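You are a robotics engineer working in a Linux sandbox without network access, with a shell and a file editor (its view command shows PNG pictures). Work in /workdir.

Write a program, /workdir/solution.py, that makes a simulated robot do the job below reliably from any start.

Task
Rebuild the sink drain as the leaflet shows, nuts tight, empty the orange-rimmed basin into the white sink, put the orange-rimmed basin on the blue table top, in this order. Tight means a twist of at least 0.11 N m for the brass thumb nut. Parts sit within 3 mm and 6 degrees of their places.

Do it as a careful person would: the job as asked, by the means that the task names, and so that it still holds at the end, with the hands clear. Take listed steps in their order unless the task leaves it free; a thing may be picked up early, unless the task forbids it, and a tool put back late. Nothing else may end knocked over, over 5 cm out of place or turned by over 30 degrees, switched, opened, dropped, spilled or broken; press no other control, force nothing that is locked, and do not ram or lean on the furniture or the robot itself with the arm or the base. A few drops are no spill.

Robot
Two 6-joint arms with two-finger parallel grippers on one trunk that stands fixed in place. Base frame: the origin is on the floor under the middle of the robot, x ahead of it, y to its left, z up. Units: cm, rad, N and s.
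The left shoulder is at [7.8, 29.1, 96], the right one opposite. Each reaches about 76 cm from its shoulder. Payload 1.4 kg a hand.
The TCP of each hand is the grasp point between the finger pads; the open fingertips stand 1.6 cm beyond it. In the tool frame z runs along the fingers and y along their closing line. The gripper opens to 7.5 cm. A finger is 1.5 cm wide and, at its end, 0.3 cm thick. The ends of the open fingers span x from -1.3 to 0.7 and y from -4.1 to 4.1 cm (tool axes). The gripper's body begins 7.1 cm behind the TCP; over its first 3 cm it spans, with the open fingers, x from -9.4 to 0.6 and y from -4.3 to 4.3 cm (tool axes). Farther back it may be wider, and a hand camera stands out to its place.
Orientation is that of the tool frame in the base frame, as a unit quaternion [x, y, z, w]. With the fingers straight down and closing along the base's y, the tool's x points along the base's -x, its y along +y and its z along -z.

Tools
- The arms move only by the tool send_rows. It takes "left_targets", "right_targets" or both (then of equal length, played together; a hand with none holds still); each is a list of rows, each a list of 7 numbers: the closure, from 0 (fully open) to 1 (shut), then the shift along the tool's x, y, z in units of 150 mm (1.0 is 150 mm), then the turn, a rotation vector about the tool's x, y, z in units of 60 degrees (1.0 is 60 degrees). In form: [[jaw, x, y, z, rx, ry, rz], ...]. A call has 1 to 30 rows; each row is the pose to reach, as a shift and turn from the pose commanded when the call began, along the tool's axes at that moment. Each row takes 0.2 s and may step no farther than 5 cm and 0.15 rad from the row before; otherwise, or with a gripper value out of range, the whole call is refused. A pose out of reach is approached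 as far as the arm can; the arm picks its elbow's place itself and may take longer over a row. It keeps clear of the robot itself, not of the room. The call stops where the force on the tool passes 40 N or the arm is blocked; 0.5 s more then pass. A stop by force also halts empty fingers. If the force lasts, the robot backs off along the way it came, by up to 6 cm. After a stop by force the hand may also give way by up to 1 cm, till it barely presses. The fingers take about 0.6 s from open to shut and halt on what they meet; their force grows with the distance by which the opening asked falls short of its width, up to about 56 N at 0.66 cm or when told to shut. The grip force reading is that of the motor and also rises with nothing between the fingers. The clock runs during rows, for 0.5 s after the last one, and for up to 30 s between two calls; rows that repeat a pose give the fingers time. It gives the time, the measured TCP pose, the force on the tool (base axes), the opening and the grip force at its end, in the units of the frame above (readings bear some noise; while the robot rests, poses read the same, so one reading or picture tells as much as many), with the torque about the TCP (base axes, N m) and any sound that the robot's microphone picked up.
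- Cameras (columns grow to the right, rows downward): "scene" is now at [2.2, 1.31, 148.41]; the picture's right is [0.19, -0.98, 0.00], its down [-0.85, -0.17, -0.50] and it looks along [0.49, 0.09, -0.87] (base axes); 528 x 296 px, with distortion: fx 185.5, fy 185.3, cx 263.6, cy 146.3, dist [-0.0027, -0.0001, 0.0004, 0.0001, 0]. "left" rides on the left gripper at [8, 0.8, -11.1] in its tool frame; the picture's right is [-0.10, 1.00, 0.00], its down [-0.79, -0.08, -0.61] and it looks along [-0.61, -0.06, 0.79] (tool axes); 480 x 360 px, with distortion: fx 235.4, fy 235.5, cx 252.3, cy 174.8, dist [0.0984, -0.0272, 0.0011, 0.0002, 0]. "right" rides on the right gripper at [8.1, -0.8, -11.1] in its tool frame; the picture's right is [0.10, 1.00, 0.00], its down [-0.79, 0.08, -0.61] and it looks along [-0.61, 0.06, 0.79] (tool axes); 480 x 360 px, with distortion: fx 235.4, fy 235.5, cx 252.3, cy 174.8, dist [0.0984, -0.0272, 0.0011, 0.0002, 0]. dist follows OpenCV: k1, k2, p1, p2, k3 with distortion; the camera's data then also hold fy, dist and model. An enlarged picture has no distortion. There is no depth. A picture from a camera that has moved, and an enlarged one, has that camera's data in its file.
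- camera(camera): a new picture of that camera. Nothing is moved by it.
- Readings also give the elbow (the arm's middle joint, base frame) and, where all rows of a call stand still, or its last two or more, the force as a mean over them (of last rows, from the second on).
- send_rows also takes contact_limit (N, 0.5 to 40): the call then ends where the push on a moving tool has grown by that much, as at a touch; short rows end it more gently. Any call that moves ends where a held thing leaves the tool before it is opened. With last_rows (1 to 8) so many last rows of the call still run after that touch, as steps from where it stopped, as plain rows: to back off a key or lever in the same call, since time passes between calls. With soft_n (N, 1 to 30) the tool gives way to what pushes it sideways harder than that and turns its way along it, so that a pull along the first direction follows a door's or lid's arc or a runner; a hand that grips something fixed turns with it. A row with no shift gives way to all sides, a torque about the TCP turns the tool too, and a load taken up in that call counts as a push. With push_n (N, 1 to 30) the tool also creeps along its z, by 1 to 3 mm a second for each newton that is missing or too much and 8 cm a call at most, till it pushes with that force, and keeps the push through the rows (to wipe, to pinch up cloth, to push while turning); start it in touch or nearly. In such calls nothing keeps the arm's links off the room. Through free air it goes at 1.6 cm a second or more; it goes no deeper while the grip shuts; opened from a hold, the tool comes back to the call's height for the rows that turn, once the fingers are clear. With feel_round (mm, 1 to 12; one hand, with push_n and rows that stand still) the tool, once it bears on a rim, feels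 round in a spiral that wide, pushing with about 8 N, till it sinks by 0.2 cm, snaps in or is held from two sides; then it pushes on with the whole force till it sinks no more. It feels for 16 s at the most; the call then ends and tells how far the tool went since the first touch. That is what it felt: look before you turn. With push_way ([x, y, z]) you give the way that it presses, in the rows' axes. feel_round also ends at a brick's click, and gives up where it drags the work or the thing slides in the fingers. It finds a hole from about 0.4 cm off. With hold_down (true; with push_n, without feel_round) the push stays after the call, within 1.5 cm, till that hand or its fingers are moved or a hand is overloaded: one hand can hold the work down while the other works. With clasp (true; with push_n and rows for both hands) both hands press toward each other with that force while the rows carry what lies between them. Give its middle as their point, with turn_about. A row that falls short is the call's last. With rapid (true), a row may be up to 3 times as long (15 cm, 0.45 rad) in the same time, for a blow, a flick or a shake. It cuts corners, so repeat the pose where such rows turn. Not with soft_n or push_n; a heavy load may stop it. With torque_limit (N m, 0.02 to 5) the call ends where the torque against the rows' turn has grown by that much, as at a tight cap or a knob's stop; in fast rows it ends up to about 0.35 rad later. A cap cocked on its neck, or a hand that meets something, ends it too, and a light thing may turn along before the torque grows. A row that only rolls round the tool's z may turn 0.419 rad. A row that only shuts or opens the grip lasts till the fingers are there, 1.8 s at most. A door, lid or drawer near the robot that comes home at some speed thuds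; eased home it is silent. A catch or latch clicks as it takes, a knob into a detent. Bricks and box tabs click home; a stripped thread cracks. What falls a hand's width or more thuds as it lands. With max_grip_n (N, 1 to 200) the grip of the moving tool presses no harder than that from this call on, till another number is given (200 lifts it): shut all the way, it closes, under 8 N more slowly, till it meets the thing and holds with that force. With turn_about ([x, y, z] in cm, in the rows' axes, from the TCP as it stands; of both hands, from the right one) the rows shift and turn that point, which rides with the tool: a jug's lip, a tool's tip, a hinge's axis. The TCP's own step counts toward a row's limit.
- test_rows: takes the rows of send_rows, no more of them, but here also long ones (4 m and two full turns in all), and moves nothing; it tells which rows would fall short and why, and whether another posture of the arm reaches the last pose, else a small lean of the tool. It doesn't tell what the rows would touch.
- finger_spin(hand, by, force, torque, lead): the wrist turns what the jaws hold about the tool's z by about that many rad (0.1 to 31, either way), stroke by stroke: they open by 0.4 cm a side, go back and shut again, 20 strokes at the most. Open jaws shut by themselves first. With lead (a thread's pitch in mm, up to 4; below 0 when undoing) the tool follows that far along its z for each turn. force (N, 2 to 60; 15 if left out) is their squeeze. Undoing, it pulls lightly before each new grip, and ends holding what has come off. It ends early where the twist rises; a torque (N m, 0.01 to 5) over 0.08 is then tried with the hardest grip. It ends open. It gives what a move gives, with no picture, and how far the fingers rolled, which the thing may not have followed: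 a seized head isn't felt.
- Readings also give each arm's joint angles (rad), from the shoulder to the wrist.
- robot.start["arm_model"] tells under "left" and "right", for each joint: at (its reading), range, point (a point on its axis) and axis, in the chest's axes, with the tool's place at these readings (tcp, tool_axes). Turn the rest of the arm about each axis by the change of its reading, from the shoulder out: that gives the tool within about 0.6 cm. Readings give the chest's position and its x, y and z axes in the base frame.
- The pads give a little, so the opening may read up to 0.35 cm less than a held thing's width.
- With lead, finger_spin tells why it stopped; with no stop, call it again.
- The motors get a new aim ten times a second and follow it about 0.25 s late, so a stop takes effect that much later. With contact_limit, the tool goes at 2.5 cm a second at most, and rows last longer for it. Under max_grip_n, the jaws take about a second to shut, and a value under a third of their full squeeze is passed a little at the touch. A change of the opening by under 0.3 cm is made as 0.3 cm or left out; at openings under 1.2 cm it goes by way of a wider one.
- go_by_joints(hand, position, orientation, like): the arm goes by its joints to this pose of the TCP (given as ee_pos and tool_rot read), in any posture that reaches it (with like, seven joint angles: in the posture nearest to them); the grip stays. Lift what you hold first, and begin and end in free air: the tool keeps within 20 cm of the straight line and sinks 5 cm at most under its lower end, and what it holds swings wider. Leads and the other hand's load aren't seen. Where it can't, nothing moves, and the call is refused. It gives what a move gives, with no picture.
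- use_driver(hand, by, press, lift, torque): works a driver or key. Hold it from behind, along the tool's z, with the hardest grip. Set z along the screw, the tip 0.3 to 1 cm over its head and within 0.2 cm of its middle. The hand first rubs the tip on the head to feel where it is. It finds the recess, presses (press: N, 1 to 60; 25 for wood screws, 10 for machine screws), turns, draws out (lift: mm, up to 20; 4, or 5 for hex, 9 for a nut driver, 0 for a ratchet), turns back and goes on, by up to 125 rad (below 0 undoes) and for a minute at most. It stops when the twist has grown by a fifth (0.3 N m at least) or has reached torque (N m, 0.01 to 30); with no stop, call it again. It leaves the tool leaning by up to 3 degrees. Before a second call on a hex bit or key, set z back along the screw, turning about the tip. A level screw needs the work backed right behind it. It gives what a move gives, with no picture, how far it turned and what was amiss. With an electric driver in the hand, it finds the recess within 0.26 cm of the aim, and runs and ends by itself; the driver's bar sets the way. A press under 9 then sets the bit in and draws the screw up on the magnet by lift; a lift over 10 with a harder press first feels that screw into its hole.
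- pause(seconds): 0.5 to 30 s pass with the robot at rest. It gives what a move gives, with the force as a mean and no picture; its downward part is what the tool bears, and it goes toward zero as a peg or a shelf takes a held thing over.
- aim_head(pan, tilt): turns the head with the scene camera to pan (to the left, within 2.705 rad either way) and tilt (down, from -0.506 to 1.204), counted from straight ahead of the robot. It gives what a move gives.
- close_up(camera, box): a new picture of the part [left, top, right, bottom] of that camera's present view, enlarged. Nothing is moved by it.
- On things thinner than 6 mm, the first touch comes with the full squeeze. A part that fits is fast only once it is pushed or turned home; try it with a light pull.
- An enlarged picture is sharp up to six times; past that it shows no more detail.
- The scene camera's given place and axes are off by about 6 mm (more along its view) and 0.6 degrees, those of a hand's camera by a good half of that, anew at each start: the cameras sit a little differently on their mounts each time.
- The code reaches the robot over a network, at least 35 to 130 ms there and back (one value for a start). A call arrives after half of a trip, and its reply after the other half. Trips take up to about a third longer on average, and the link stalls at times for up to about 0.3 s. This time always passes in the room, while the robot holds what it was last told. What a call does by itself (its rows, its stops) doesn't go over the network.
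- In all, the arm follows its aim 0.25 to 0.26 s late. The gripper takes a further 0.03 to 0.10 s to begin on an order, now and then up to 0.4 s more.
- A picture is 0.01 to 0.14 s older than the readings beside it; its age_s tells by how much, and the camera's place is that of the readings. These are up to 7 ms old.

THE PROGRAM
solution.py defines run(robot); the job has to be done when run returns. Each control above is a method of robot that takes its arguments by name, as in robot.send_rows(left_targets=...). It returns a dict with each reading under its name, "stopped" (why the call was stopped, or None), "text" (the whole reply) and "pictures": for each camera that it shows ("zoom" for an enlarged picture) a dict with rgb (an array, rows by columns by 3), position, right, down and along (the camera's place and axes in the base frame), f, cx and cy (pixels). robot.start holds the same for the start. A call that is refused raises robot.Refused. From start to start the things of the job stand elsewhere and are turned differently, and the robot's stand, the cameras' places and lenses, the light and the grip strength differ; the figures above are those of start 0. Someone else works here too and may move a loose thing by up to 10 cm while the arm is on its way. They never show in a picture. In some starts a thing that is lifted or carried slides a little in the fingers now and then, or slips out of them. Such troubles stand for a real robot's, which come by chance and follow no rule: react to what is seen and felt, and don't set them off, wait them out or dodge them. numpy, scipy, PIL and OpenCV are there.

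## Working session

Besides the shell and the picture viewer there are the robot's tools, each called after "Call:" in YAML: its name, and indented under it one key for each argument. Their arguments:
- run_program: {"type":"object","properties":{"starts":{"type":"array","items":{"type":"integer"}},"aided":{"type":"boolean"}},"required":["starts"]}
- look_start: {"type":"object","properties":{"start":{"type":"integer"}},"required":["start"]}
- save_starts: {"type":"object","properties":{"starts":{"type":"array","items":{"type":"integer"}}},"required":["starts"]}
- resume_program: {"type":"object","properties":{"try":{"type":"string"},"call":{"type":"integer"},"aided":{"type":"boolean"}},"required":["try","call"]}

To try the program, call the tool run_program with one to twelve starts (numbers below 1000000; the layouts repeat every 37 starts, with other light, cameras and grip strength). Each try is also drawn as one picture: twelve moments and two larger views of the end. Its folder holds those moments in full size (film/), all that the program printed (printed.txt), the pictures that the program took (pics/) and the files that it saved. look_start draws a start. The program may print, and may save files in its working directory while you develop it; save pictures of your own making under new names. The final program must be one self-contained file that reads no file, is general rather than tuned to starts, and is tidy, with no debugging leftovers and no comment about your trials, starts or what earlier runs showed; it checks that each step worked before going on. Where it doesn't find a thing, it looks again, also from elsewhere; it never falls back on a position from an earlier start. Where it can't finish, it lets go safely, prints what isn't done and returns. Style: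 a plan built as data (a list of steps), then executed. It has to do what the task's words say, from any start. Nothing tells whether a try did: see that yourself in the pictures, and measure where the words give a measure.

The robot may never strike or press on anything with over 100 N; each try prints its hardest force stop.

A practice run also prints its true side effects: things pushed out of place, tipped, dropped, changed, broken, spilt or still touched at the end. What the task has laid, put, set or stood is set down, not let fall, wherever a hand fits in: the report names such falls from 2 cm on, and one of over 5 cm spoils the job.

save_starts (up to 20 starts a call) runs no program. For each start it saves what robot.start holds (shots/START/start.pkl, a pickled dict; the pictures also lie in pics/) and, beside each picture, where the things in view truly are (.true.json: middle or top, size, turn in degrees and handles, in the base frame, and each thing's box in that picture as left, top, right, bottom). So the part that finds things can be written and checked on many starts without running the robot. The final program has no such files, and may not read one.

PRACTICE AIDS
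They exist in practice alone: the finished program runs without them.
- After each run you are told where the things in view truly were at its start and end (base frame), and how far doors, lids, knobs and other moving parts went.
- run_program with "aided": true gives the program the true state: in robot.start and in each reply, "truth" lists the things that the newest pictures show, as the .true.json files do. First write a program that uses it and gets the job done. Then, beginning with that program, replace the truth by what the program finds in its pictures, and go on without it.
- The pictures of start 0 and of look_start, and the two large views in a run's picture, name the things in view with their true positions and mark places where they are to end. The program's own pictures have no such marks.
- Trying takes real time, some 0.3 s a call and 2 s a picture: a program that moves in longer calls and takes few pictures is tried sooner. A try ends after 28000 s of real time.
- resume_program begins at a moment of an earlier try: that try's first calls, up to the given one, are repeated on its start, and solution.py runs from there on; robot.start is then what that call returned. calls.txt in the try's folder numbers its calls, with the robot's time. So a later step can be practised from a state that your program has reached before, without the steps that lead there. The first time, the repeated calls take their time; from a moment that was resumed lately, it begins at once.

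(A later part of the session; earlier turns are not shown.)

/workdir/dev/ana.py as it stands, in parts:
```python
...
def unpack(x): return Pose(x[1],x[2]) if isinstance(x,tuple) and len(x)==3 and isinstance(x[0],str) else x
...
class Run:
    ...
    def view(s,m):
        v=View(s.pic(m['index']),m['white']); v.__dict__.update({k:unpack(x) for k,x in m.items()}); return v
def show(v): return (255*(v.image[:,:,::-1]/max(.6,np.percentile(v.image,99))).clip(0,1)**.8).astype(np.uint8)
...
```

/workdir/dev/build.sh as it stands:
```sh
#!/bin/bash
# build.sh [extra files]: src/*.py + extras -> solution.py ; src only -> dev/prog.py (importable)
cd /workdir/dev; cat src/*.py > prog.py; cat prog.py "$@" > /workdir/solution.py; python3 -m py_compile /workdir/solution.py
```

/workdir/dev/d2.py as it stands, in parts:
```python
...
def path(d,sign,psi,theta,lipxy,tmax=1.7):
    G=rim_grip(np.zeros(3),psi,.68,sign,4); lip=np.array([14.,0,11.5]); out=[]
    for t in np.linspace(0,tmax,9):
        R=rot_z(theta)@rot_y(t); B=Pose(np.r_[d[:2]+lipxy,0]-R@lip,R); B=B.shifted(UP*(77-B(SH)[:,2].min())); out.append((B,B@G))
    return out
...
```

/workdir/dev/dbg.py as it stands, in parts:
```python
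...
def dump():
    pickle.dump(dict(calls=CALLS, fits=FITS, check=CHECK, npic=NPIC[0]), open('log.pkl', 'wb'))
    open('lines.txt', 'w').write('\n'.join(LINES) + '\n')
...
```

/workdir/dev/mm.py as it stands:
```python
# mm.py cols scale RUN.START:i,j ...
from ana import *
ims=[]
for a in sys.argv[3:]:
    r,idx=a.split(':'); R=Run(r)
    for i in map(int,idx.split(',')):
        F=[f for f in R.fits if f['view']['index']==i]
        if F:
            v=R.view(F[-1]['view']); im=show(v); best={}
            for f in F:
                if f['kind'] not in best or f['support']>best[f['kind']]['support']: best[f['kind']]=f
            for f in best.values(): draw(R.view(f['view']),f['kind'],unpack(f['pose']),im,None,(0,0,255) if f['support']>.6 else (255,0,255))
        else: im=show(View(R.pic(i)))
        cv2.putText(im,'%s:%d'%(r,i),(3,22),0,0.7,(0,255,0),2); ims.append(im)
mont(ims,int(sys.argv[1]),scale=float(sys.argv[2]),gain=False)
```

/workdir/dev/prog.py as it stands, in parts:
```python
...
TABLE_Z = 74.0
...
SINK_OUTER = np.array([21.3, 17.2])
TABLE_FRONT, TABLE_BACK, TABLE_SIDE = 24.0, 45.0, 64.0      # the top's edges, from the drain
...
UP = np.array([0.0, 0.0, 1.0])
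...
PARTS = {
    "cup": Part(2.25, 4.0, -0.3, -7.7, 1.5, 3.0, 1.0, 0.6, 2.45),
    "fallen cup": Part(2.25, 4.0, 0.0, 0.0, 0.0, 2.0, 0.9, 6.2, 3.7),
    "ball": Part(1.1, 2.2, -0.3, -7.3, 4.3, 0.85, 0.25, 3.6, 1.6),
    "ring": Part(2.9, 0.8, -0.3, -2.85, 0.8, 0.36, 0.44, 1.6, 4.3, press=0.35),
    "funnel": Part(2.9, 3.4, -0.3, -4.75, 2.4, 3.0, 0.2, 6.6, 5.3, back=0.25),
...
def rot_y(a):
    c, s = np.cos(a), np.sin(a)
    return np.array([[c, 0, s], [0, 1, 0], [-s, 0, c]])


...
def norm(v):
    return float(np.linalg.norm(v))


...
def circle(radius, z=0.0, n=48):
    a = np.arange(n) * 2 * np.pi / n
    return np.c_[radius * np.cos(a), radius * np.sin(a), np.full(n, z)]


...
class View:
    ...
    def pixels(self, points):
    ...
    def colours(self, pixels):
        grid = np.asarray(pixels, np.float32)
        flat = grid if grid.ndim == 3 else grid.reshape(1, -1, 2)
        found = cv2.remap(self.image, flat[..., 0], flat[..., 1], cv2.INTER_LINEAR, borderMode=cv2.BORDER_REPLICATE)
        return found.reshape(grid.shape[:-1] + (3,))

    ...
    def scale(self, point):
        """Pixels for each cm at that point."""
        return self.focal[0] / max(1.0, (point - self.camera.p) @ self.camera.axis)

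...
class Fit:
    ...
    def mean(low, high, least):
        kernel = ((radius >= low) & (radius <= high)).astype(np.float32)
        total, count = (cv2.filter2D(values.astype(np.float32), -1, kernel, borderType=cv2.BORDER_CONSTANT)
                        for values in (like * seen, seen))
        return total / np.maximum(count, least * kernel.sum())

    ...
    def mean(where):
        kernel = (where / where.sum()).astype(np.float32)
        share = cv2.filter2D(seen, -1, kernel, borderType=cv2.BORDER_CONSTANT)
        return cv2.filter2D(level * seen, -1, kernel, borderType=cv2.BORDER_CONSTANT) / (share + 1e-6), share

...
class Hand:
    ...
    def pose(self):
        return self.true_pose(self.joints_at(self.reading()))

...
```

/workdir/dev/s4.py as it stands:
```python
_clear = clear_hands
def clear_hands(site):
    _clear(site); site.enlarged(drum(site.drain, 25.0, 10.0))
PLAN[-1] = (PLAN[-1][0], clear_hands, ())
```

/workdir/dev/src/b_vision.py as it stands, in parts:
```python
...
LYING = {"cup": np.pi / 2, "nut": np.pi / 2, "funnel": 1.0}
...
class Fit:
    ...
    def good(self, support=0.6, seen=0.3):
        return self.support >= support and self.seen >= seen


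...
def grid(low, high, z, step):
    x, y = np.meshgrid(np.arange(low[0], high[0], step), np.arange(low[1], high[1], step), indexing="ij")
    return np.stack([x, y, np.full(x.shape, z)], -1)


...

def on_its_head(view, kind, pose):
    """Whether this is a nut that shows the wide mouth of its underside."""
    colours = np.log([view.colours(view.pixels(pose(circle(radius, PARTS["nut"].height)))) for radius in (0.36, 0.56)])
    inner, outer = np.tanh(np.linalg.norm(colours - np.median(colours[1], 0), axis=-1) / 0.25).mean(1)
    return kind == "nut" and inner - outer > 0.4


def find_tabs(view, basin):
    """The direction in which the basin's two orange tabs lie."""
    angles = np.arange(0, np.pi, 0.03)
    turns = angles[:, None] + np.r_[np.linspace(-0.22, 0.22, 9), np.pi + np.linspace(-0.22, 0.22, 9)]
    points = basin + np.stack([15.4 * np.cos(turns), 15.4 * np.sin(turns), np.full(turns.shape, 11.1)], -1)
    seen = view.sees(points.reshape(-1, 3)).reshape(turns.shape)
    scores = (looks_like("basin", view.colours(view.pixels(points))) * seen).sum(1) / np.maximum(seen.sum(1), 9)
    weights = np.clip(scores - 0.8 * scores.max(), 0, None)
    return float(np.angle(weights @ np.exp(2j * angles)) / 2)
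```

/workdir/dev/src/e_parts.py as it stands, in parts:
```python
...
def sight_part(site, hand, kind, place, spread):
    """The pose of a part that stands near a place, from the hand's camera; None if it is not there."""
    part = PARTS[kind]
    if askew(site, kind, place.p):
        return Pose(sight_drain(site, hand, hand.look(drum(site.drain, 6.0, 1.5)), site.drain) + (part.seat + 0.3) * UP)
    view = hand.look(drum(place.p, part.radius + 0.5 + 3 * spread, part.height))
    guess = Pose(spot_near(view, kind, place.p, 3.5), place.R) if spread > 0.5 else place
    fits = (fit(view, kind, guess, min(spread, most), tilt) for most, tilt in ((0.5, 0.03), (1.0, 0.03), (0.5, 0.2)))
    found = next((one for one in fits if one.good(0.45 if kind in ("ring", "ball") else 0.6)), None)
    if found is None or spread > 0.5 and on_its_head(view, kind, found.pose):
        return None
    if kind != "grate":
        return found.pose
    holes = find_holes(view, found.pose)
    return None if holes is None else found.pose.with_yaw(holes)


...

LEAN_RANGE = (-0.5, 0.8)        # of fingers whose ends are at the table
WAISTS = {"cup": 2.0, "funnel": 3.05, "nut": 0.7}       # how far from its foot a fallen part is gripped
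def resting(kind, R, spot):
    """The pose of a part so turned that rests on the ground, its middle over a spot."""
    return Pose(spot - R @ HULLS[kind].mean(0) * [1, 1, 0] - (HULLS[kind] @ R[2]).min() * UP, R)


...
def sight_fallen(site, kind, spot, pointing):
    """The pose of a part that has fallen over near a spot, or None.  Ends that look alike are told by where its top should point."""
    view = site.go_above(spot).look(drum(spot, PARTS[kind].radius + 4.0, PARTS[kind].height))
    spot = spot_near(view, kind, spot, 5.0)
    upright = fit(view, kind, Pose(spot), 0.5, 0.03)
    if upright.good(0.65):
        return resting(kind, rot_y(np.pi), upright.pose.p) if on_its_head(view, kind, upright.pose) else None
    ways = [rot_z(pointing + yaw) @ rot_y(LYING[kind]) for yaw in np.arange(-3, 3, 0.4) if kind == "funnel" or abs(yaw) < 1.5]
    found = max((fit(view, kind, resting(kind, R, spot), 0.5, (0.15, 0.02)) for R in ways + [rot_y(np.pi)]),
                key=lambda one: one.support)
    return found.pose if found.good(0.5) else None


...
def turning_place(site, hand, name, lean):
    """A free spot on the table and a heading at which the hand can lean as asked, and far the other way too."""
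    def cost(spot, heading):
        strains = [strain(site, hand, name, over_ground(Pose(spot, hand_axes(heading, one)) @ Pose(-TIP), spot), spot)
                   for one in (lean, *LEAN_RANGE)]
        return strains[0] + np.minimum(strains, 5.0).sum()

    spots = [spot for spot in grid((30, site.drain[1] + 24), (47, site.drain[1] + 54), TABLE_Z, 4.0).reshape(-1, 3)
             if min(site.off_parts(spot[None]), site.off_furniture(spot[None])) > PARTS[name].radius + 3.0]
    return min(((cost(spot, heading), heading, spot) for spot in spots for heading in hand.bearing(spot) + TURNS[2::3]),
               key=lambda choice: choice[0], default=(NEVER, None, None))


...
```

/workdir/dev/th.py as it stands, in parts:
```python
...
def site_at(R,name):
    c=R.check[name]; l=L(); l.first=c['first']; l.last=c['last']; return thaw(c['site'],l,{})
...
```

```bash
cd /workdir/dev; cat > h1.py <<'EOF'
from ana import *
# evenness of top face and contrast of mouth for every passing loose cup / nut fit
FACE={'cup':(1.2,1.88,1.88),'nut':(0.12,0.45,0.7)}
import re
rows=[]
for d in sorted(glob.glob('/workdir/runs/0[45]*')):
    n=os.path.basename(d); r='%d.%s'%(int(n[:3]),n.split('start')[1])
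    if int(n[:3]) not in (47,48,52,53,54) or not os.path.exists(d+'/log.pkl'): continue
    R=Run(r); done=set()
    for f in R.fits:
        i=f['view']['index']; k=f['kind']
        if k not in FACE or f['support']<0.6 or i in done or np.ndim(f['tilt']): continue
        g=unpack(f['guess'])
        if g.tilt>0.01 or f['spread']<0.5 or f['tilt'] in (0.15,0.25): continue
        done.add(i); v=R.view(f['view']); P=unpack(f['pose'])
        h=PARTS[k].height
        C=np.log(np.array([v.colours(v.pixels(P(circle(x,h,36)))) for x in FACE[k]]))
        ref=np.median(C[1:].reshape(-1,3),0)
        d_=np.tanh(np.linalg.norm(C-ref,axis=-1)/0.25).mean(1)
        # disc uniformity
        rad=FACE[k][1] if k=='nut' else 1.5
        D=np.log(np.array([v.colours(v.pixels(P(circle(x,h,36)))) for x in np.linspace(0.2,1,5)*rad])).reshape(-1,3)
        u=np.linalg.norm(D-np.median(D,0),axis=-1)
        c=v.pixels(P(0.7*h*UP)); s=v.scale(P.p)*PARTS[k].radius*1.7
        M=np.array([[40/s,0,40-40/s*c[0]],[0,40/s,40-40/s*c[1]]]); im=cv2.warpAffine(show(v),M,(80,80),flags=cv2.INTER_CUBIC)
        rows.append((k,r,i,f['support'],d_,u.mean(),np.percentile(u,85),im))
pickle.dump(rows,open('h1.pkl','wb'))
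print(len(rows))
EOF
./build.sh dbg.py wrap.py s4.py; python3 h1.py; python3 - <<'EOF'
import pickle,numpy as np
np.set_printoptions(precision=2,suppress=True)
rows=pickle.load(open('/workdir/dev/h1.pkl','rb'))
c=sorted([r for r in rows if r[0]=='cup'],key=lambda r:r[5])
for r in c[:16]: print(r[:3],'%.2f'%r[3],r[4],'%.3f %.3f'%(r[5],r[6]))
print(len(c))
c=sorted([r for r in rows if r[0]=='nut'],key=lambda r:r[4][0]-r[4][1:].max())
for r in c[:22]: print(r[:3],'%.2f'%r[3],r[4],'%.3f %.3f'%(r[5],r[6]))
print(len(c))
EOF
```

```text
180
('cup', '54.111', 40) 0.77 [0.63 0.65 0.65] 0.034 0.055
('cup', '54.91', 62) 0.77 [0.59 0.56 0.56] 0.037 0.063
('cup', '54.112', 40) 0.75 [0.63 0.59 0.59] 0.038 0.065
('cup', '54.111', 42) 0.61 [0.34 0.45 0.45] 0.047 0.075
('cup', '54.112', 42) 0.63 [0.31 0.41 0.41] 0.049 0.066
('cup', '54.112', 69) 0.67 [0.29 0.48 0.48] 0.052 0.070
('cup', '54.91', 64) 0.69 [0.53 0.5  0.5 ] 0.062 0.084
('cup', '54.112', 70) 0.68 [0.58 0.6  0.6 ] 0.191 0.340
('cup', '48.44', 19) 0.96 [1.   0.31 0.31] 0.251 0.471
('cup', '52.81', 19) 0.99 [1.   0.21 0.21] 0.252 0.457
('cup', '54.113', 27) 0.99 [1.  0.3 0.3] 0.279 0.490
('cup', '47.11', 19) 1.00 [1.   0.19 0.19] 0.286 0.504
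('cup', '53.85', 19) 1.00 [1.   0.18 0.18] 0.291 0.503
('cup', '47.18', 19) 0.99 [1.   0.23 0.23] 0.294 0.514
('cup', '47.3', 19) 0.94 [1.   0.25 0.25] 0.299 0.566
('cup', '54.91', 33) 0.99 [1.   0.35 0.35] 0.303 0.579
63
('nut', '54.90', 24) 0.62 [0.64 0.64 0.89] 0.294 0.536
('nut', '54.112', 56) 0.64 [0.71 0.74 0.7 ] 0.282 0.482
('nut', '54.91', 22) 0.61 [0.68 0.6  0.68] 0.308 0.533
('nut', '54.114', 31) 0.62 [0.71 0.7  0.68] 0.334 0.692
('nut', '47.19', 72) 0.93 [1.   0.97 0.96] 0.983 2.244
('nut', '54.91', 50) 0.64 [0.81 0.77 0.63] 0.329 0.568
('nut', '54.93', 42) 0.98 [1.   0.84 0.87] 0.961 1.574
('nut', '54.92', 45) 0.75 [1.   0.51 0.54] 0.558 0.648
('nut', '47.18', 77) 0.78 [1.   0.4  0.51] 0.459 0.577
('nut', '54.92', 33) 0.70 [1.   0.37 0.45] 1.117 2.641
('nut', '54.112', 55) 0.76 [1.   0.26 0.43] 1.352 3.381
('nut', '54.93', 30) 0.67 [1.  0.3 0.4] 0.957 2.461
('nut', '53.89', 64) 0.93 [1.   0.26 0.4 ] 1.474 2.987
('nut', '52.74', 75) 0.84 [1.   0.33 0.39] 1.066 1.914
('nut', '54.93', 29) 0.87 [1.   0.32 0.39] 0.948 1.639
('nut', '54.112', 32) 0.95 [1.   0.35 0.39] 1.053 1.793
('nut', '53.86', 64) 0.96 [1.   0.34 0.38] 1.041 1.881
('nut', '54.112', 29) 0.80 [1.   0.24 0.37] 0.796 1.239
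('nut', '54.112', 67) 0.93 [1.   0.35 0.37] 1.043 1.905
('nut', '54.112', 54) 0.90 [1.   0.32 0.36] 1.076 1.893
('nut', '54.111', 29) 0.84 [1.   0.35 0.34] 0.805 1.538
('nut', '54.111', 32) 0.94 [1.   0.22 0.35] 0.985 1.784
117
```

```bash
cd /workdir/dev; python3 - <<'EOF'
import pickle,numpy as np,cv2
np.set_printoptions(precision=2,suppress=True)
rows=pickle.load(open('/workdir/dev/h1.pkl','rb'))
c=sorted([r for r in rows if r[0]=='cup'],key=lambda r:r[4][0])
for r in c[6:12]: print(r[:3],'%.2f'%r[3],r[4],'%.3f %.3f'%(r[5],r[6]))
c=sorted([r for r in rows if r[0]=='nut'],key=lambda r:r[4][0])
for r in c[3:9]: print(r[:3],'%.2f'%r[3],r[4],'%.3f %.3f'%(r[5],r[6]))
EOF
python3 mm.py 4 0.7 47.19:72 54.93:42 54.92:45 47.18:77 54.112:69,70 54.90:24 54.114:31
```

```text
('cup', '54.112', 40) 0.75 [0.63 0.59 0.59] 0.038 0.065
('cup', '54.111', 40) 0.77 [0.63 0.65 0.65] 0.034 0.055
('cup', '54.91', 55) 0.80 [0.86 0.77 0.77] 0.320 0.507
('cup', '54.91', 26) 0.87 [0.97 0.53 0.53] 0.357 0.598
('cup', '54.111', 35) 0.88 [0.99 0.43 0.43] 0.397 0.698
('cup', '52.78', 19) 0.93 [1.   0.34 0.34] 0.350 0.639
('nut', '54.112', 56) 0.64 [0.71 0.74 0.7 ] 0.282 0.482
('nut', '54.91', 50) 0.64 [0.81 0.77 0.63] 0.329 0.568
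('nut', '47.18', 77) 0.78 [1.   0.4  0.51] 0.459 0.577
('nut', '54.92', 45) 0.75 [1.   0.51 0.54] 0.558 0.648
('nut', '54.93', 39) 0.80 [1.   0.23 0.24] 0.696 0.778
('nut', '54.91', 52) 0.77 [1.   0.26 0.32] 0.751 1.386
```

View /workdir/m.png

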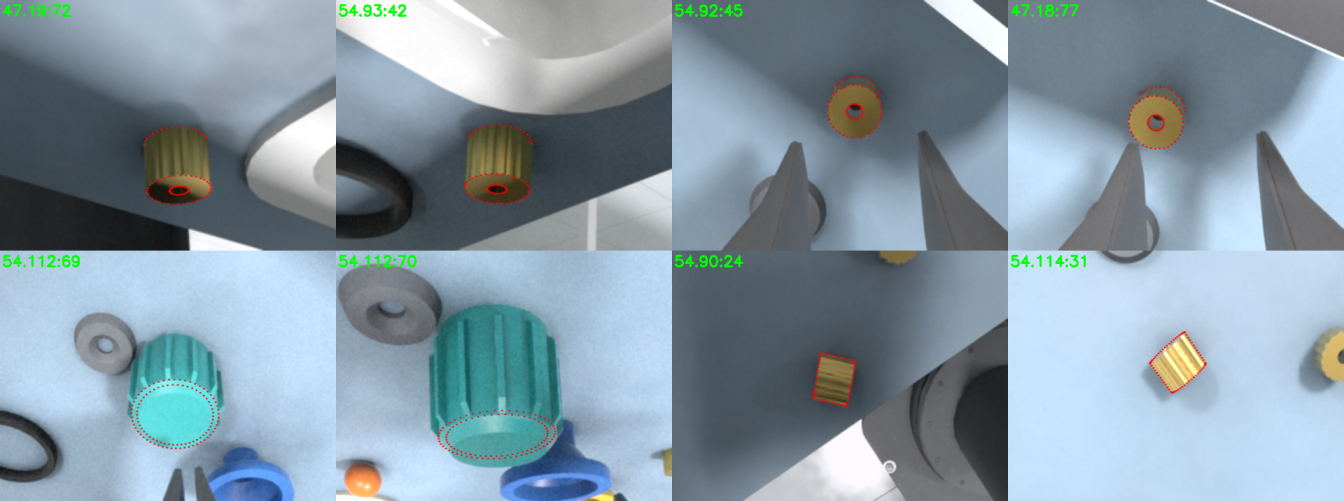

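```bash
cd /workdir/runs; grep -v "fit#" 054_start90/lines.txt | cut -c1-230 | grep -v creep | sed -n '/turn_over  funnel/,$p' | head -30; echo ------; grep -v "fit#" 054_start114/lines.txt | cut -c1-230 | grep -B14 -A8 ">> send_rows" | head -70
```

```text
[119 249s p34] > turn_over  funnel P[52.85 12.63 73.99] t3.14 [52.85 12.63 74.  ]
[131 262s p35] set_gap l 5.30 -> 5.69 30N funnel[51.7 12.5 75.7] y-91.0 t0
[139 274s p35]   >> send_rows heard: thud
[139 274s p35] set_gap l 6.60 -> 6.59 0N funnel[14.  15.1  7.4] y-84.0 t83
[140 276s p35] < turn_over = (P[27.04 17.6  76.09] t1.30 [28.81 17.56 74.  ])  funnel[15.1 15.6  6.4] y-90.0 t58
[140 276s p35] TIPPED funnel[15.1 15.6  6.4] y-90.0 t58
[142 281s p36] survey grate[58.5 23.6] sieve[45.1 39.6] cup[38.7 32. ] ring[44.7 18. ] ball[67.9 15.4] nut[33.   8.6] nut[36.  43.4] funnel[15.1 15.6  6.4] y-90.0 t58
[157 315s p41] UPRIGHT 0 funnel[15.1 15.6  6.4] y-90.0 t58
[157 315s p41] DONE
------
[101 184s p26] creep l tip [33.98 41.71 76.77] miss [-0.09 -0.19 -0.15] F [ 0. -1.  0.] gap 1.60 held [34.46 42.26 77.15] ax[-30.2 -46.4] nut[32.6 47.4 74.7] y-66.0 t0 nut2[34.9 41.2 76.4] y-116.0 t106
[102 185s p26] creep l tip [33.89 41.59 76.03] miss [ 0.   -0.07 -0.  ] F [1. 0. 0.] gap 1.60 held [34.36 42.14 76.41] ax[-30.3 -46.4] nut[32.6 47.4 74.7] y-66.0 t0 nut2[34.8 41.2 75.7] y-116.0 t105
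[103 186s p26] creep l tip [33.88 41.58 75.59] miss [ 0.02 -0.07 -0.06] F [-0.  0. -0.] gap 1.60 held [34.35 42.14 75.97] ax[-30.3 -46.4] nut[32.6 47.4 74.7] y-66.0 t0 nut2[34.8 41.2 75.2] y-116.0 t106
[104 186s p26] creep l tip [33.87 41.57 75.36] miss [ 0.03 -0.06 -0.23] F [0. 0. 2.] gap 1.60 held [34.34 42.13 75.74] ax[-30.2 -46.4] nut[32.6 47.4 74.7] y-66.0 t0 nut2[34.8 41.1 75. ] y-116.0 t106
[105 187s p26] creep l tip [33.87 41.55 75.33] miss [ 0.02 -0.03 -0.51] F [-1.  0.  3.] gap 1.60 held [34.35 42.1  75.71] ax[-30.2 -46.4] nut[32.6 47.4 74.7] y-66.0 t0 nut2[34.8 41.1 75. ] y-116.0 t105
[106 188s p26] set_gap l 3.20 -> 3.20 0N nut[32.6 47.4 74.7] y-66.0 t0 nut2[34.9 41.4 74.8] y-123.0 t90
[107 189s p26] < turn_over = (P[34.37 42.07 75.2 ] t1.82 [34.   41.51 74.  ]) (1.3s) nut[32.6 47.4 74.7] y-66.0 t0 nut2[34.9 41.4 74.8] y-123.0 t90
[110 193s p27] < sight_fallen  nut [34.   41.51 74.  ] -2.15 = P[34.62 42.67 74.95] t1.59  nut[32.6 47.4 74.7] y-66.0 t0 nut2[34.9 41.4 74.8] y-123.0 t90
[110 193s p27] > turn_over  nut P[34.62 42.67 74.95] t1.59 [34.22 42.1  74.  ]
[110 193s p27] < turning_place  L nut -0.50 = (0.85 0.99 [34.   41.51 74.  ])  nut[32.6 47.4 74.7] y-66.0 t0 nut2[34.9 41.4 74.8] y-123.0 t90
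[112 200s p27] creep l tip [34.2  42.59 77.38] miss [-0.04 -0.02  0.02] F [-1.  1.  1.] gap 3.20  nut[32.6 47.4 74.7] y-66.0 t0 nut2[34.9 41.4 74.8] y-123.0 t90
[114 201s p28] creep l tip [34.38 42.47 76.71] miss [ 0.1  -0.05  0.09] F [-1.  0.  2.] gap 3.20  nut[32.6 47.4 74.7] y-66.0 t0 nut2[34.9 41.4 74.8] y-123.0 t90
[115 202s p28] creep l tip [34.47 42.36 75.99] miss [ 0.07 -0.08  0.07] F [-1.  0.  1.] gap 3.20  nut[32.6 47.4 74.7] y-66.0 t0 nut2[34.9 41.4 74.8] y-123.0 t90
[116 203s p28] creep l tip [34.5  42.17 75.25] miss [0.08 0.04 0.08] F [-1.  0.  1.] gap 3.20  nut[32.6 47.4 74.7] y-66.0 t0 nut2[34.9 41.4 74.8] y-123.0 t90
[117 204s p28]   >> send_rows stopped in row 2 (left hand): the force on the tool passed its limit at 40 N (the readings are from after the stop); the commanded pose is now the measured one
[117 204s p28] TROUBLE the left hand was stopped nut[32.6 47.4 74.7] y-66.0 t0 nut2[34.9 41.4 74.8] y-123.0 t90
[117 204s p28] > let_go  L 77.03
[118 205s p28] < let_go = None  nut[32.6 47.4 74.7] y-66.0 t0 nut2[34.9 41.4 74.8] y-123.0 t90
[118 205s p28] > let_go  R 98.40
[119 206s p28] < let_go = None  nut[32.6 47.4 74.7] y-66.0 t0 nut2[34.9 41.4 74.8] y-123.0 t90
[121 212s p29] survey grate[59.9 50.6] sieve[41.6 30.3] funnel[24.4 49.9] cup[61.6 39.6] ring[54.1 31.1] ball[44.  43.8] nut[32.6 48.3] nut[34.9 42.2] nut[32.6 47.4 74.7] y-66.0 t0 nut2[34.9 41.4 74.8] y-123.0 t90
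[121 212s p29] < best_hand  nut P[34.95 42.23 74.  ] t0.00 None = (L (0.00 0.40 0.35))  nut[32.6 47.4 74.7] y-66.0 t0 nut2[34.9 41.4 74.8] y-123.0 t90
[123 217s p30] < sight_part  L nut P[34.95 42.23 74.  ] t0.00 1.00 = None  nut[32.6 47.4 74.7] y-66.0 t0 nut2[34.9 41.4 74.8] y-123.0 t90
```

```bash
cd /workdir/dev; cat g23.py; cat th.py; cat src/d_site.py
```

```text
from th import *
import time
R=Run('53.82'); site=site_at(R,'3'); h=site.hands['left']
for hh in site.hands.values(): hh.failed=[]
print(site.drain,[(k,p[:2].round()) for k,p in site.loose])
for name in ('nut','fallen cup','funnel'):
    for lean in (-0.5,0.8):
        t=time.time(); print(name,lean,turning_place(site,h,name,lean),'%.1fs'%(time.time()-t))
site.loose=[]
for kind in ('nut','funnel'):
  for spot in ([30,40,74],[45,25,74],[55,30,74],[52,48,74],[38,9,67],[48,7,67],[34,-6,67]):
    spot=np.array(spot,float); out=[]
    for yaw in np.arange(0,6.2,0.785):
        place=resting(kind,rot_z(yaw)@rot_y(LYING[kind]),spot)
        c,a,b=min((strain(site,h,kind,p,spot)-8*abs(b-a),a,b) for p,a,b in turning_grips(h,kind,place,spot))
        out.append('--' if c>500 else '%.1f>%.1f'%(a,b))
    print(kind,spot,out)
from ana import *
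import prog
def thaw(x, link, memo):
    if isinstance(x, tuple):
        if x[0] == '@link': return link
        if x[0] == '@ref': return memo[x[1]]
        if x[0] == '@tuple': return tuple(thaw(v, link, memo) for v in x[1])
        o = memo[x[1]] = object.__new__(getattr(prog,x[2])); o.__dict__.update({k: thaw(v, link, memo) for k, v in x[3].items()}); return o
    if isinstance(x, dict): return {k: thaw(v, link, memo) for k, v in x.items()}
    if isinstance(x, list): return [thaw(v, link, memo) for v in x]
    return x
class L:
    def picture(s,*a): return s.pic
def site_at(R,name):
    c=R.check[name]; l=L(); l.first=c['first']; l.last=c['last']; return thaw(c['site'],l,{})
def truth_at(R,i):
    return {t['name'].split()[-1]:t for t in R.calls[i][2].get('truth',[])}


# ------------------------------------------------------------------ the robot at the sink

class Site:
    """The robot, and what it has learnt about where things are."""

    def __init__(self, robot):
        self.link = Link(robot)
        self.hands = {name: Hand(self.link, name) for name in SIDE}
        self.drain = self.white = self.leaflet = self.overview = None
        self.loose = []                 # (kind, foot) of the parts that stand about
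        self.fitted = []                # kinds of the parts that are in the drain
        self.basin_way = []             # the poses that the basin has passed since it was gripped
        self.water = USUAL_WATER        # the weight of what it holds, in N

    def other(self, hand):
        return self.hands["right" if hand.name == "left" else "left"]

    # ---- keeping clear

    def in_sink(self, points):
        """How far points lie inside the sink's walls."""
        return (SINK_INNER - np.abs(np.asarray(points)[..., :2] - self.drain[:2])).min(-1)

    def before_leaflet(self, points):
        foot = np.full(len(points), self.drain[0] + SINK_OUTER[0] + 1.0)
        if self.leaflet is not None:
            line = np.polyval(self.leaflet, points[:, 1])
            foot = np.where(points[:, 1] > self.drain[1] + SINK_OUTER[1], line, np.maximum(line, foot))
        foot = np.where(points[:, 1] > self.drain[1], foot + 0.3 * (points[:, 2] - TABLE_Z), self.drain[0] + TABLE_BACK)
        return foot - points[:, 0]

    def off_furniture(self, points):
        """How far points keep from the sink's walls and rim, and from the leaflet."""
        inside = self.in_sink(points)
        walls = np.max([inside, SINK_INNER[0] - SINK_OUTER[0] - inside, points[:, 2] - RIM_Z], 0)
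        return float(np.minimum(walls, self.before_leaflet(points)).min())

    def off_tap(self, points):
        off = points - self.drain - TAP
        off = np.c_[np.minimum(off[:, 0], 0), off[:, 1], off[:, 2] - np.clip(off[:, 2], 0, 6)]
        return float(np.linalg.norm(off, axis=1).min())

    def off_ground(self, points):
        return float((points[:, 2] - np.where(self.in_sink(points) > 0, FLOOR_Z, TABLE_Z)).min())

    def off_parts(self, points, but=None):
        """How far points keep from the loose parts, but for the one at a given place."""
        return min((float(np.maximum(level_distance(points, foot) - PARTS[kind].radius,
                                     points[:, 2] - foot[2] - PARTS[kind].height).min())
                    for kind, foot in self.loose if but is None or level_distance(foot, but) > 1.0), default=9.0)

    def clearance(self, pose, gap, but=None):
        """How far the hand keeps from all that is known, the ground under its fingers aside."""
        body = pose(BODY_POINTS)
        points = np.vstack([pose(finger_points(gap)), body])
        return min(self.off_furniture(points), self.off_ground(body), self.off_parts(points, but))

    def wrist_clearance(self, hand, pose):
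        """How far the wrist and the gripper's body keep from the tap and the leaflet, at a pose that the arm can take."""
        points = wrist_points(hand.side, hand.joints_for(pose)) + hand.errors[6:9]
        return min(self.off_tap(points) - 8.0, self.off_tap(pose(BODY_POINTS)) - 6.0, self.before_leaflet(points).min() - 3.5)

    def bore_clearance(self, pose, gap):
        """How far the fingers keep from the drain's steps, and from its studs."""
        points = pose(finger_points(gap)) - self.drain
        steps = min(np.maximum(radius - level_distance(points, 0.0), points[:, 2] - z).min() for radius, z in BORE)
        studs = pose.inverse()(self.drain + STUDS + STUD_TOP * UP)
        return float(steps), min(float((studs @ s[:, :3].T + s[:, 3]).max(1).min()) for s in hand_solids(gap)) - 0.25

    def roof(self, points, margin):
        """The heights that points must keep on their way."""
        heights = np.where(self.in_sink(points) > 2.0, FLOOR_Z + 1.0, RIM_Z) + margin
        for kind, foot in self.loose:
            near = level_distance(points, foot) < PARTS[kind].radius + 2.5
            heights[near] = np.maximum(heights[near], foot[2] + PARTS[kind].height + 3.0)
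        heights[points[:, 1] < self.drain[1] - SINK_INNER[1] - 1] = TABLE_Z + BASIN_HEIGHT + 3.0
        at_chest = (np.abs(points[:, :2]) < CHEST[:2] + 2.0).all(1)
        heights[at_chest] = np.maximum(heights[at_chest], CHEST[2] + 2.0)
        return heights

    # ---- getting about

    def raised(self, hand, pose, height):
        """The pose with the fingers' ends at a height at least, drawn in where the arm's reach or the tap asks for it."""
        pose = pose.shifted(UP * max(0.0, height - pose(TIP)[2]))
        inward = -rot_z(hand.bearing(pose.p))[:, 0]
        ways = [(d, 0.0) for d in np.arange(0, 16, 0.25)] + [(d, a) for a in (0.1, 0.2, 0.3, 0.45) for d in (0, 3, 6)]
        choices = (pose.turned(turn(np.cross(UP, inward) * lean), pose(TIP)).shifted(d * inward) for d, lean in ways)
        return next((choice for choice in choices
                     if joint_room(hand.joints_for(choice)) > 0 and self.wrist_clearance(hand, choice) > 0), pose)

    def upright_way(self, hand, pose, heights):
        count = int(abs(heights[1] - heights[0]) / 2) + 2
        return [self.raised(hand, pose, z) for z in np.linspace(*heights, count)[1:]]

    def rise(self, hand, height, speed=8.0):
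        if height > hand.goal(TIP)[2] + 0.05:
            hand.follow(self.upright_way(hand, hand.goal, (hand.goal(TIP)[2], height)), speed)

    def way_over(self, hand, pose):
        """Poses that lead to a pose over all that stands in between, no higher than they need."""
        shape, margin = HAND_POINTS, 5.0
        if hand.load is not None:
            part = PARTS[hand.load]
            shape, margin = np.vstack([shape, hand.held(drum(0.0, part.radius, part.height))]), 3.0
        poses = [hand.goal] + hand.way_to(pose)
        if len(poses) < 6 and level_distance(pose(TIP), hand.goal(TIP)) < 3:
            return poses[1:]
        needs = [p(TIP)[2] + (self.roof(p(shape), margin) - p(shape)[:, 2]).max() for p in poses]
        heights = [max(needs[max(0, k - 1):k + 2] + [p(TIP)[2]]) for k, p in enumerate(poses)]
        return (self.upright_way(hand, poses[0], (poses[0](TIP)[2], heights[0]))
                + [self.raised(hand, p, z) for p, z in zip(poses[1:], heights[1:])]
                + self.upright_way(hand, pose, (heights[-1], pose(TIP)[2])))

    def travel(self, hand, pose, speed=14.0, alone=True):
        if alone:
            self.park(self.other(hand))
        hand.lag = np.zeros(3)
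        for _ in range(3):
            arrived = hand.follow(self.way_over(hand, pose), speed)
            if hand.load is not None and not hand.holds():
                raise Trouble("the %s slipped out of the fingers" % hand.load)
            if arrived:
                return
            speed = 9.0
        raise Trouble("the %s arm did not get where it should" % hand.name)

    def park(self, hand):
        """Swing an arm aside, out of the head's view and the other arm's way."""
        heading = 1.15 * hand.side
        pose = Pose(arm_root(hand.side) + 24 * rot_z(heading)[:, 0] + 2 * UP, hand_axes(heading, 0.0))
        if norm(hand.goal.p - pose.p) < 3:
            return
        if self.drain is None:
            hand.follow(hand.way_to(pose), 20.0)
        else:
            self.travel(hand, pose, 20.0, alone=False)

    def view_pose(self, hand, point, heading, elevation, distance, above=0.25):
        """The hand's pose from which its camera sees a point, an angle above the picture's middle."""
        sight = rot_z(heading) @ [np.cos(elevation), 0, -np.sin(elevation)]
        R = hand_axes(heading, np.pi / 2 - elevation + above - np.arccos(hand.mount.axis[2]))
        return Pose(point - distance * sight - R @ hand.mount.p, R)

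    def go_to_see(self, hand, point, turned, elevation, distance):
        """Point the hand's camera at a point, as nearly in the given way as the arm can.  True if it can."""
        choices = (self.view_pose(hand, point, hand.bearing(point) + turned * share, elevation - lower, distance + farther)
                   for share in (1, 0.75, 0.5, 0.25, 0) for lower in (0, 0.1, 0.2, -0.2, -0.4) for farther in (0, 3, 6))
        return self.go_to_first(hand, choices)

    def go_to_first(self, hand, poses):
        """Bring the hand to rest at the first of the poses that it can freely take.  True if there is one."""
        pose = next((p for p in poses if hand.room(p) > 0.08 and self.clearance(p, FULL_GAP) > 2.0
                     and self.wrist_clearance(hand, p) > 0.5), None)
        if pose is not None:
            self.travel(hand, pose)
            hand.move(pose, rest=2)
        return pose is not None

    def go_above(self, point):
        """Bring a hand's camera as steeply over a point as the arms allow.  Gives that hand."""
        for elevations in ((1.4, 1.3), (1.25, 1.2, 1.15, 1.1)):
            for hand in sorted(self.hands.values(), key=lambda hand: norm(hand.goal.p - point)):
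                if self.go_to_first(hand, (self.view_pose(hand, point, hand.bearing(point) + turned, elevation, 23.0, 0.42)
                                           for elevation in elevations for turned in (0, 0.5, -0.5, 1, -1, 1.4, -1.4))):
                    return hand
        raise Trouble("no hand can look down into the drain")

    # ---- looking about

    def enlarged(self, points):
        """A picture of the head's camera, enlarged round some points."""
        if self.overview is None:
            self.overview = View(self.link.picture("scene"))
        return View(self.link.picture("scene", self.overview.box_round(points)), self.white)

    def head_view(self, xs, ys, zs):
        """An enlarged picture of a box, with both arms out of the way."""
        for hand in self.hands.values():
            self.park(hand)
        return self.enlarged([[x, y, z] for x in xs for y in ys for z in zs])

    def parts_in(self, view):
        """The loose parts that a picture shows on the table and on the sink's floor, as (kind, foot)."""
        found = []
        table = grid(self.drain[:2] - (TABLE_FRONT + 1, SINK_OUTER[1] + 6), self.drain[:2] + (30, TABLE_SIDE), TABLE_Z, 0.25)
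        floor = grid(self.drain[:2] - SINK_INNER - 4, self.drain[:2] + SINK_INNER + 4, FLOOR_Z, 0.25)
        through = floor + (view.camera.p - floor) * (RIM_Z - FLOOR_Z) / (view.camera.p[2] - FLOOR_Z)
        zones = [(table, (self.in_sink(table) < 0.3) & (self.before_leaflet(table.reshape(-1, 3)) > 0).reshape(table.shape[:2])),
                 (floor, (self.in_sink(floor) > 0) & (self.in_sink(through) > 0) & (level_distance(floor, self.drain) > 7.0))]
        for kind in ("grate", "sieve", "funnel", "cup", "ring", "ball", "nut"):
            scores = [patch_scores(view, kind, places) * allowed for places, allowed in zones]
            for _ in range((2 if kind == "nut" else 1) - self.fitted.count(kind)):
                for other, foot in found:
                    for (places, _), score in zip(zones, scores):
                        score[level_distance(places, foot) < PARTS[other].radius + 0.9] = 0
                foot, score = max((best_patch(places, score) for (places, _), score in zip(zones, scores)),
                                  key=lambda patch: patch[1])
                if score > 0.5:
                    found.append((kind, foot))
        return found

    def survey(self):
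        """See where the loose parts are now."""
        view = self.head_view(self.drain[0] + np.array([-25, 27]), self.drain[1] + np.array([-18, 65]), [TABLE_Z])
        if self.leaflet is None:
            self.leaflet = find_leaflet(view, self.drain)
        self.loose = self.parts_in(view)

    def misses(self, kind):
        """Whether a part of this kind is neither fitted nor known to stand about."""
        return [other for other, _ in self.loose].count(kind) + self.fitted.count(kind) < (2 if kind == "nut" else 1)

    def search(self, kind):
        """Look for a part with the left hand's camera, where the head's may not see it."""
        hand = self.hands["left"]
        for x, y, z in ((-16, 26, TABLE_Z), (-14, 48, TABLE_Z), (8, 44, TABLE_Z), (8, 24, TABLE_Z), (-8, 0, FLOOR_Z)):
            if self.go_to_see(hand, np.r_[self.drain[:2] + (x, y), z], 0.6 * np.sign(x), 1.15, 30.0):
                seen = [(other, foot) for other, foot in self.parts_in(hand.look()) if other == kind]
                if seen:
                    self.loose += seen
                    return


def find_drain(site):
    for pan, tilt in ((0.15, 1.0), (-0.2, 0.9), (0.5, 0.9)):
        site.link.call("aim_head", pan=pan, tilt=tilt)
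        site.overview = None
        view = site.head_view((22, 68), (-28, 24), [FLOOR_Z])
        found = find_flange(view, (45.0, -2.0), 22.0)
        if found is not None:
            view.balance(found[1])
            flange = fit(view, "drain", Pose(found[0]), (0.6, 0.6, 0.02), 0.01)
            if flange.good():
                site.drain, site.white = np.r_[flange.pose.p[:2], FLOOR_Z], found[1]
                return site.survey()
    raise Trouble("the drain was not found")


def calibrate(site, name):
    """Look at the drain from several sides, and at the own fingers, to learn an arm's errors."""
    hand = site.hands[name]
    for way in ((0.0, 0.85, 28), (0.9, 0.95, 24), (-0.9, 0.95, 24), (0.0, 0.7, 19), (0.4, 0.7, 22), (-0.4, 0.8, 30)):
        if not site.go_to_see(hand, site.drain, *way):
            continue
        rough = not hand.sightings
        view = hand.look(site.drain + circle(13.0 if rough else 7.5))
        spot = find_flange(view, site.drain, 7.0 if rough else 4.0)
        if spot is None:
            continue
        if hand.white is None:
            hand.white = spot[1]
            view.balance(hand.white)
        flange = fit(view, "drain", fit(view, "drain", Pose(spot[0]), 0.9, 0.05).pose, 0.9, 0.05)
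        if not flange.good(0.7, 0.5):
            continue
        if hand.tip_in_camera is None:
            hand.find_tips()
        hand.note(view, flange, find_studs(view, flange.pose))
        hand.calibrate(site.drain)
        if len(hand.sightings) >= 4 and hand.tip_in_camera is not None:
            return
    if len(hand.sightings) < 2 or hand.tip_in_camera is None:
        raise Trouble("the %s arm could not be calibrated" % name)
```

```bash
cd /workdir/dev; cp -r src src_old9; python3 - <<'EOF'
import re
p='src/b_vision.py'; s=open(p).read()
a=s.index('def on_its_head'); b=s.index('def find_tabs')
s=s[:a]+'''def true_tilt(view, kind, pose):
    """The tilt of a part that fits the picture as if it stood upright: a cup or nut must show its hole, a nut the narrow one."""
    def unlike(radius, face):
        ring, face = np.log([view.colours(view.pixels(pose(circle(r, PARTS[kind].height)))) for r in (radius, face)])
        return np.tanh(np.linalg.norm(ring - np.median(face, 0), axis=-1) / 0.25).mean()

    if kind == "nut" and unlike(0.12, 0.56) < 0.9:
        return LYING[kind]
    if kind == "nut" and unlike(0.36, 0.56) > unlike(0.56, 0.56) + 0.4 or kind == "cup" and unlike(1.2, 1.88) < 0.8:
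        return np.pi
    return 0.0


'''+s[b:]
open(p,'w').write(s)
p='src/e_parts.py'; s=open(p).read()
s=s.replace("spread > 0.5 and on_its_head(view, kind, found.pose):","spread > 0.5 and true_tilt(view, kind, found.pose) > 0:")
s=s.replace('''    if upright.good(0.65):
        return resting(kind, rot_y(np.pi), upright.pose.p) if on_its_head(view, kind, upright.pose) else None
''','''    tilt = true_tilt(view, kind, upright.pose) if upright.good() else LYING[kind]
    if tilt != LYING[kind]:
        return resting(kind, rot_y(tilt), upright.pose.p) if tilt > 0 else None
''')
s=s.replace("LEAN_RANGE = (-0.5, 0.8) ","LEAN_RANGE = (-0.55, 0.72) ")
s=s.replace('''    spots = [spot for spot in grid((30, site.drain[1] + 24), (47, site.drain[1] + 54), TABLE_Z, 4.0).reshape(-1, 3)
''','''    low = (max(30.0, site.drain[0] - TABLE_FRONT + 10.0), site.drain[1] + SINK_OUTER[1] + 7.0)
    spots = [spot for spot in grid(low, (48.0, site.drain[1] + TABLE_SIDE - 12.0), TABLE_Z, 3.0).reshape(-1, 3)
''')
open(p,'w').write(s)
EOF
./build.sh; cat > h2.py <<'EOF'
from th import *
import time
for r in '53.82 53.83 53.84 53.85 53.86 53.87 53.88 53.89 54.90'.split():
    R=Run(r); site=site_at(R,'3' if r[1]=='3' else list(R.check)[-1]); h=site.hands['left']
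    for hh in site.hands.values(): hh.failed=[]
    out=[]
    for name in ('nut','fallen cup','funnel'):
        for lean in LEAN_RANGE:
            t=time.time(); c,hd,sp=turning_place(site,h,name,lean); out.append('%.1f %s'%(c,sp[:2].round() if sp is not None else None))
    print(r,site.drain,out,'%.1fs'%(time.time()-t))
EOF
python3 h2.py
```

```text
53.82 [42.39 -0.47 67.  ] ['0.2 [30. 51.]', '0.2 [30. 51.]', '0.4 [30. 48.]', '0.3 [30. 51.]', '0.4 [30. 51.]', '0.3 [30. 51.]'] 0.1s
53.83 [37.32 -9.42 67.  ] ['1.4 [33. 27.]', '1.3 [36. 21.]', '2.3 [36. 27.]', '1.5 [36. 21.]', '3.0 [36. 24.]', '1.4 [36. 21.]'] 0.1s
53.84 [43.4   6.05 67.  ] ['0.3 [36. 39.]', '0.3 [36. 39.]', '2.2 [45. 39.]', '1.3 [45. 39.]', '2.3 [45. 39.]', '1.3 [45. 39.]'] 0.1s
53.85 [41.43 -9.23 67.  ] ['0.5 [36. 30.]', '0.5 [36. 42.]', '1.0 [39. 39.]', '1.1 [42. 33.]', '1.3 [39. 30.]', '1.2 [42. 33.]'] 0.2s
53.86 [51.22  5.41 67.  ] ['0.9 [40. 48.]', '0.9 [40. 48.]', '3.3 [40. 48.]', '1.7 [40. 48.]', '4.8 [37. 42.]', '2.7 [37. 42.]'] 0.0s
53.87 [47.94  5.59 67.  ] ['1.2 [34. 57.]', '1.2 [37. 57.]', '2.2 [37. 57.]', '1.6 [37. 57.]', '2.0 [37. 57.]', '1.8 [37. 57.]'] 0.0s
53.88 [47.12  0.71 67.  ] ['0.2 [33. 40.]', '0.2 [33. 40.]', '6.2 [33. 43.]', '3.0 [33. 43.]', '1000.0 None', '1000.0 None'] 0.0s
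53.89 [42.93 -5.56 67.  ] ['0.9 [42. 37.]', '0.9 [42. 37.]', '1.0 [42. 37.]', '1.1 [42. 37.]', '1.2 [42. 37.]', '1.2 [42. 37.]'] 0.1s
54.90 [ 53.3 -10.2  67. ] ['1.6 [39. 29.]', '1.0 [39. 26.]', '2.4 [39. 29.]', '1.4 [39. 29.]', '2.9 [39. 26.]', '1.6 [39. 26.]'] 0.1s
```

```bash
cd /workdir/dev; cat wrap.py s4.py src/g_plan.py
```

```text
# ---- logging wrappers
def short(x):
    if isinstance(x, Site): return ''
    if isinstance(x, Hand): return x.name[0].upper()
    if isinstance(x, View): return 'p%s' % x.index
    if isinstance(x, Pose): return 'P%s t%.2f' % (x.p, x.tilt)
    if isinstance(x, float): return '%.2f' % x
    if isinstance(x, (tuple, list)): return '(' + ' '.join(short(v) for v in x[:6]) + ')'
    if callable(x): return 'f'
    return str(x)
CUR = ['']
def tt():
    t = truth(None) if CALLS else {}
    return ' '.join('%s%s y%s t%s' % (n, np.array(t[n]['centre']), t[n]['yaw'], t[n]['tilt']) for n in t if n.rstrip('2') == CUR[0])
def logged(name, before=False):
    f = globals()[name]
    def g(*a, **k):
        if before: say('>', name, *[short(x) for x in a])
        t = time.process_time(); r = f(*a, **k); t = time.process_time() - t
        say('<', name, *([] if before else [short(x) for x in a]), '=', short(r), '(%.1fs)' % t if t > 1 else '', tt())
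        return r
    globals()[name] = g
for _n in 'roll_ball nudge_in take lower_in let_go set_aside lower_to grip_basin set_basin_down'.split(): logged(_n, True)
for _n in 'best_hand sight_part sight_drain sight_in_drain best_stroke plan_pour basin_in find_basin find_studs find_holes'.split(): logged(_n)
def _tinit(self, *a):
    Exception.__init__(self, *a); say('TROUBLE', *a, tt())
Trouble.__init__ = _tinit
def method(cls, name, text):
    f = getattr(cls, name)
    def g(self, *a, **k):
        r = f(self, *a, **k); say(name, text(self, r, *a), tt()); return r
    setattr(cls, name, g)
def heldtxt(h): return '' if h.load is None else 'held %s ax%s' % ((h.pose() @ h.held).p, np.degrees((h.pose() @ h.held).axis[:2]).round(1))
method(Hand, 'creep', lambda h, r, *a: '%s tip %s miss %s F %s gap %.2f %s' % (h.name[0], h.pose()(TIP), r, h.force.round(0), h.gap, heldtxt(h)))
_carry = carry
def carry(site, poses, *a):
    r = _carry(site, poses, *a); h = site.hands['right']; want = poses[-1] @ h.held.inverse()
    say('carry', r, 'n%d miss %s %.3f lag %.1f F %s gap %.2f w %.1f %s' % (len(poses), want.p - h.pose().p, norm(turn_of(want.R @ h.pose().R.T)), norm(h.command.p - h.reading().p), h.force.round(0), h.gap, site.water, heldtxt(h)), tt()); return r
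method(Hand, 'set_gap', lambda h, r, *a: '%s %.2f -> %.2f %.0fN' % (h.name[0], a[0], h.gap, h.grip_force))
method(Hand, 'calibrate', lambda h, r, *a: '%s n%d %s %s' % (h.name[0], len(h.sightings), np.degrees(h.errors[:6]).round(1), h.errors[6:9]))
method(Hand, 'find_tips', lambda h, r, *a: '%s %s' % (r, h.tip_in_camera is not None and h.mount(h.tip_in_camera)))
_sbh = sight_basin_held
def sight_basin_held(hand):
    try: _sbh(hand)
    finally: f = FITS[-1]; say('sight_basin_held sup %.2f seen %.2f swing %s tilt %.1f' % (f['support'], f['seen'], np.degrees(turn_of(rim_grip().R @ hand.held.R)).round(1), np.degrees((hand.pose() @ hand.held).tilt)), tt())
method(Site, 'survey', lambda s, r, *a: ' '.join('%s%s' % (k, p[:2].round(1)) for k, p in s.loose))
_sh = sight_held
def sight_held(hand, view):
    old = hand.held; r = _sh(hand, view); say('sight_held', r, 'p%s moved %s' % (view.index, hand.held.p - old.p), heldtxt(hand), 'yaw %.1f' % np.degrees((hand.pose() @ hand.held).yaw), tt()); return r
_follow = Hand.follow
def follow(self, poses, speed=12.0, rest=0, **o):
    r = _follow(self, poses, speed, rest, **o)
    if 'torque_limit' in o: say('stroke', r, 'heading %.2f gap %.2f grip %.0f T %s F %s z %.2f' % (heading_of(self.pose()), self.gap, self.grip_force, self.link.last[self.name + '_wrist_torque'], self.force.round(0), self.pose()(TIP)[2]), tt())
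    return r
Hand.follow = follow
STEPS = None
BY_START = {}
EE = {0: (29.26, 16.11, 101.19), 1: (25.6, 47.2, 101.08), 2: (26.57, 45.55, 101.03), 3: (22.43, 49.99, 101.08), 4: (26.43, 46.28, 101.13), 5: (27.91, 43.58, 100.97), 6: (29.14, 16.3, 101.2), 7: (29.29, 16.16, 101.21), 8: (30.39, 13.89, 101.24), 9: (26.51, 6.74, 101.23), 10: (19.71, 52.44, 101.11), 11: (25.96, 46.25, 100.84), 12: (22.08, 49.94, 101.27), 13: (32.97, 31.69, 101.21), 14: (32.52, 22.45, 101.18), 15: (26.34, 45.67, 100.9), 16: (27.18, 44.62, 101.02), 17: (29.65, 15.38, 101.21), 18: (31.72, 23.6, 101.22), 19: (25.73, 9.0, 101.22)}
STATE_NAME = None
def run(robot):
    try:
        site = Site(robot) if STATE is None else resumed(robot)
        steps = BY_START.get(min(EE, key=lambda k: norm(np.array(EE[k]) - robot.start['left_ee_pos'])), STEPS) if STATE is None else STEPS
        if isinstance(steps, tuple): steps, opts = steps; globals().update(opts)
        first = 0 if STATE is None else int(STATE_NAME)
        for k, (name, step, arguments) in enumerate(PLAN):
            if k < first or steps is not None and k not in steps: continue
            checkpoint(str(k), site); say('=====', name)
            CUR[0] = arguments[0] if step is put_in else 'basin' if 'basin' in name else ''
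            try: step(site, *arguments)
            except Trouble as trouble:
                say('FAILED', name, trouble, loud=True); dump(); give_up(site); return
            dump()
        say('DONE', loud=True)
    except Exception:
        say(traceback.format_exc()[-900:], loud=True)
    finally: dump()
_clear = clear_hands
def clear_hands(site):
    _clear(site); site.enlarged(drum(site.drain, 25.0, 10.0))
PLAN[-1] = (PLAN[-1][0], clear_hands, ())


# ------------------------------------------------------------------ the plan

def clear_hands(site):
    for hand in site.hands.values():
        site.park(hand)


PLAN = [
    ("find the drain", find_drain, ()),
    ("calibrate the right arm", calibrate, ("right",)),
    ("calibrate the left arm", calibrate, ("left",)),
    ("put in the trap cup", put_in, ("cup",)),
    ("put in the float ball and centre it", put_in, ("ball", MIDDLE, centre_ball)),
    ("put in the seal ring", put_in, ("ring",)),
    ("put in the dip funnel", put_in, ("funnel",)),
    ("put in the hair sieve", put_in, ("sieve",)),
    ("put on the grate", put_in, ("grate",)),
    ("put on the first nut and tighten it", put_in, ("nut", STUDS[0], tighten)),
    ("put on the second nut and tighten it", put_in, ("nut", STUDS[1], tighten)),
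    ("empty the basin into the sink", empty_basin, ()),
    ("put the basin on the table top", put_basin_down, ()),
    ("take the hands away", clear_hands, ()),
]


def give_up(site):
    """Set down whatever is held, and take the hands away."""
    for hand in site.hands.values():
        try:
            if hand.name == "right":
                set_basin_down(site)
            if hand.holds():
                set_aside(site, hand)
            hand.load = None
            site.park(hand)
        except Trouble as trouble:
            print("The %s hand is not clear: %s." % (hand.name, trouble))


def run(robot):
    site = Site(robot)
    for done, (_, step, arguments) in enumerate(PLAN):
        try:
            step(site, *arguments)
        except Trouble as trouble:
            give_up(site)
            print("Stopped, as %s.  Not done: %s." % (trouble, "; ".join(name for name, *_ in PLAN[done:])))
            return
```

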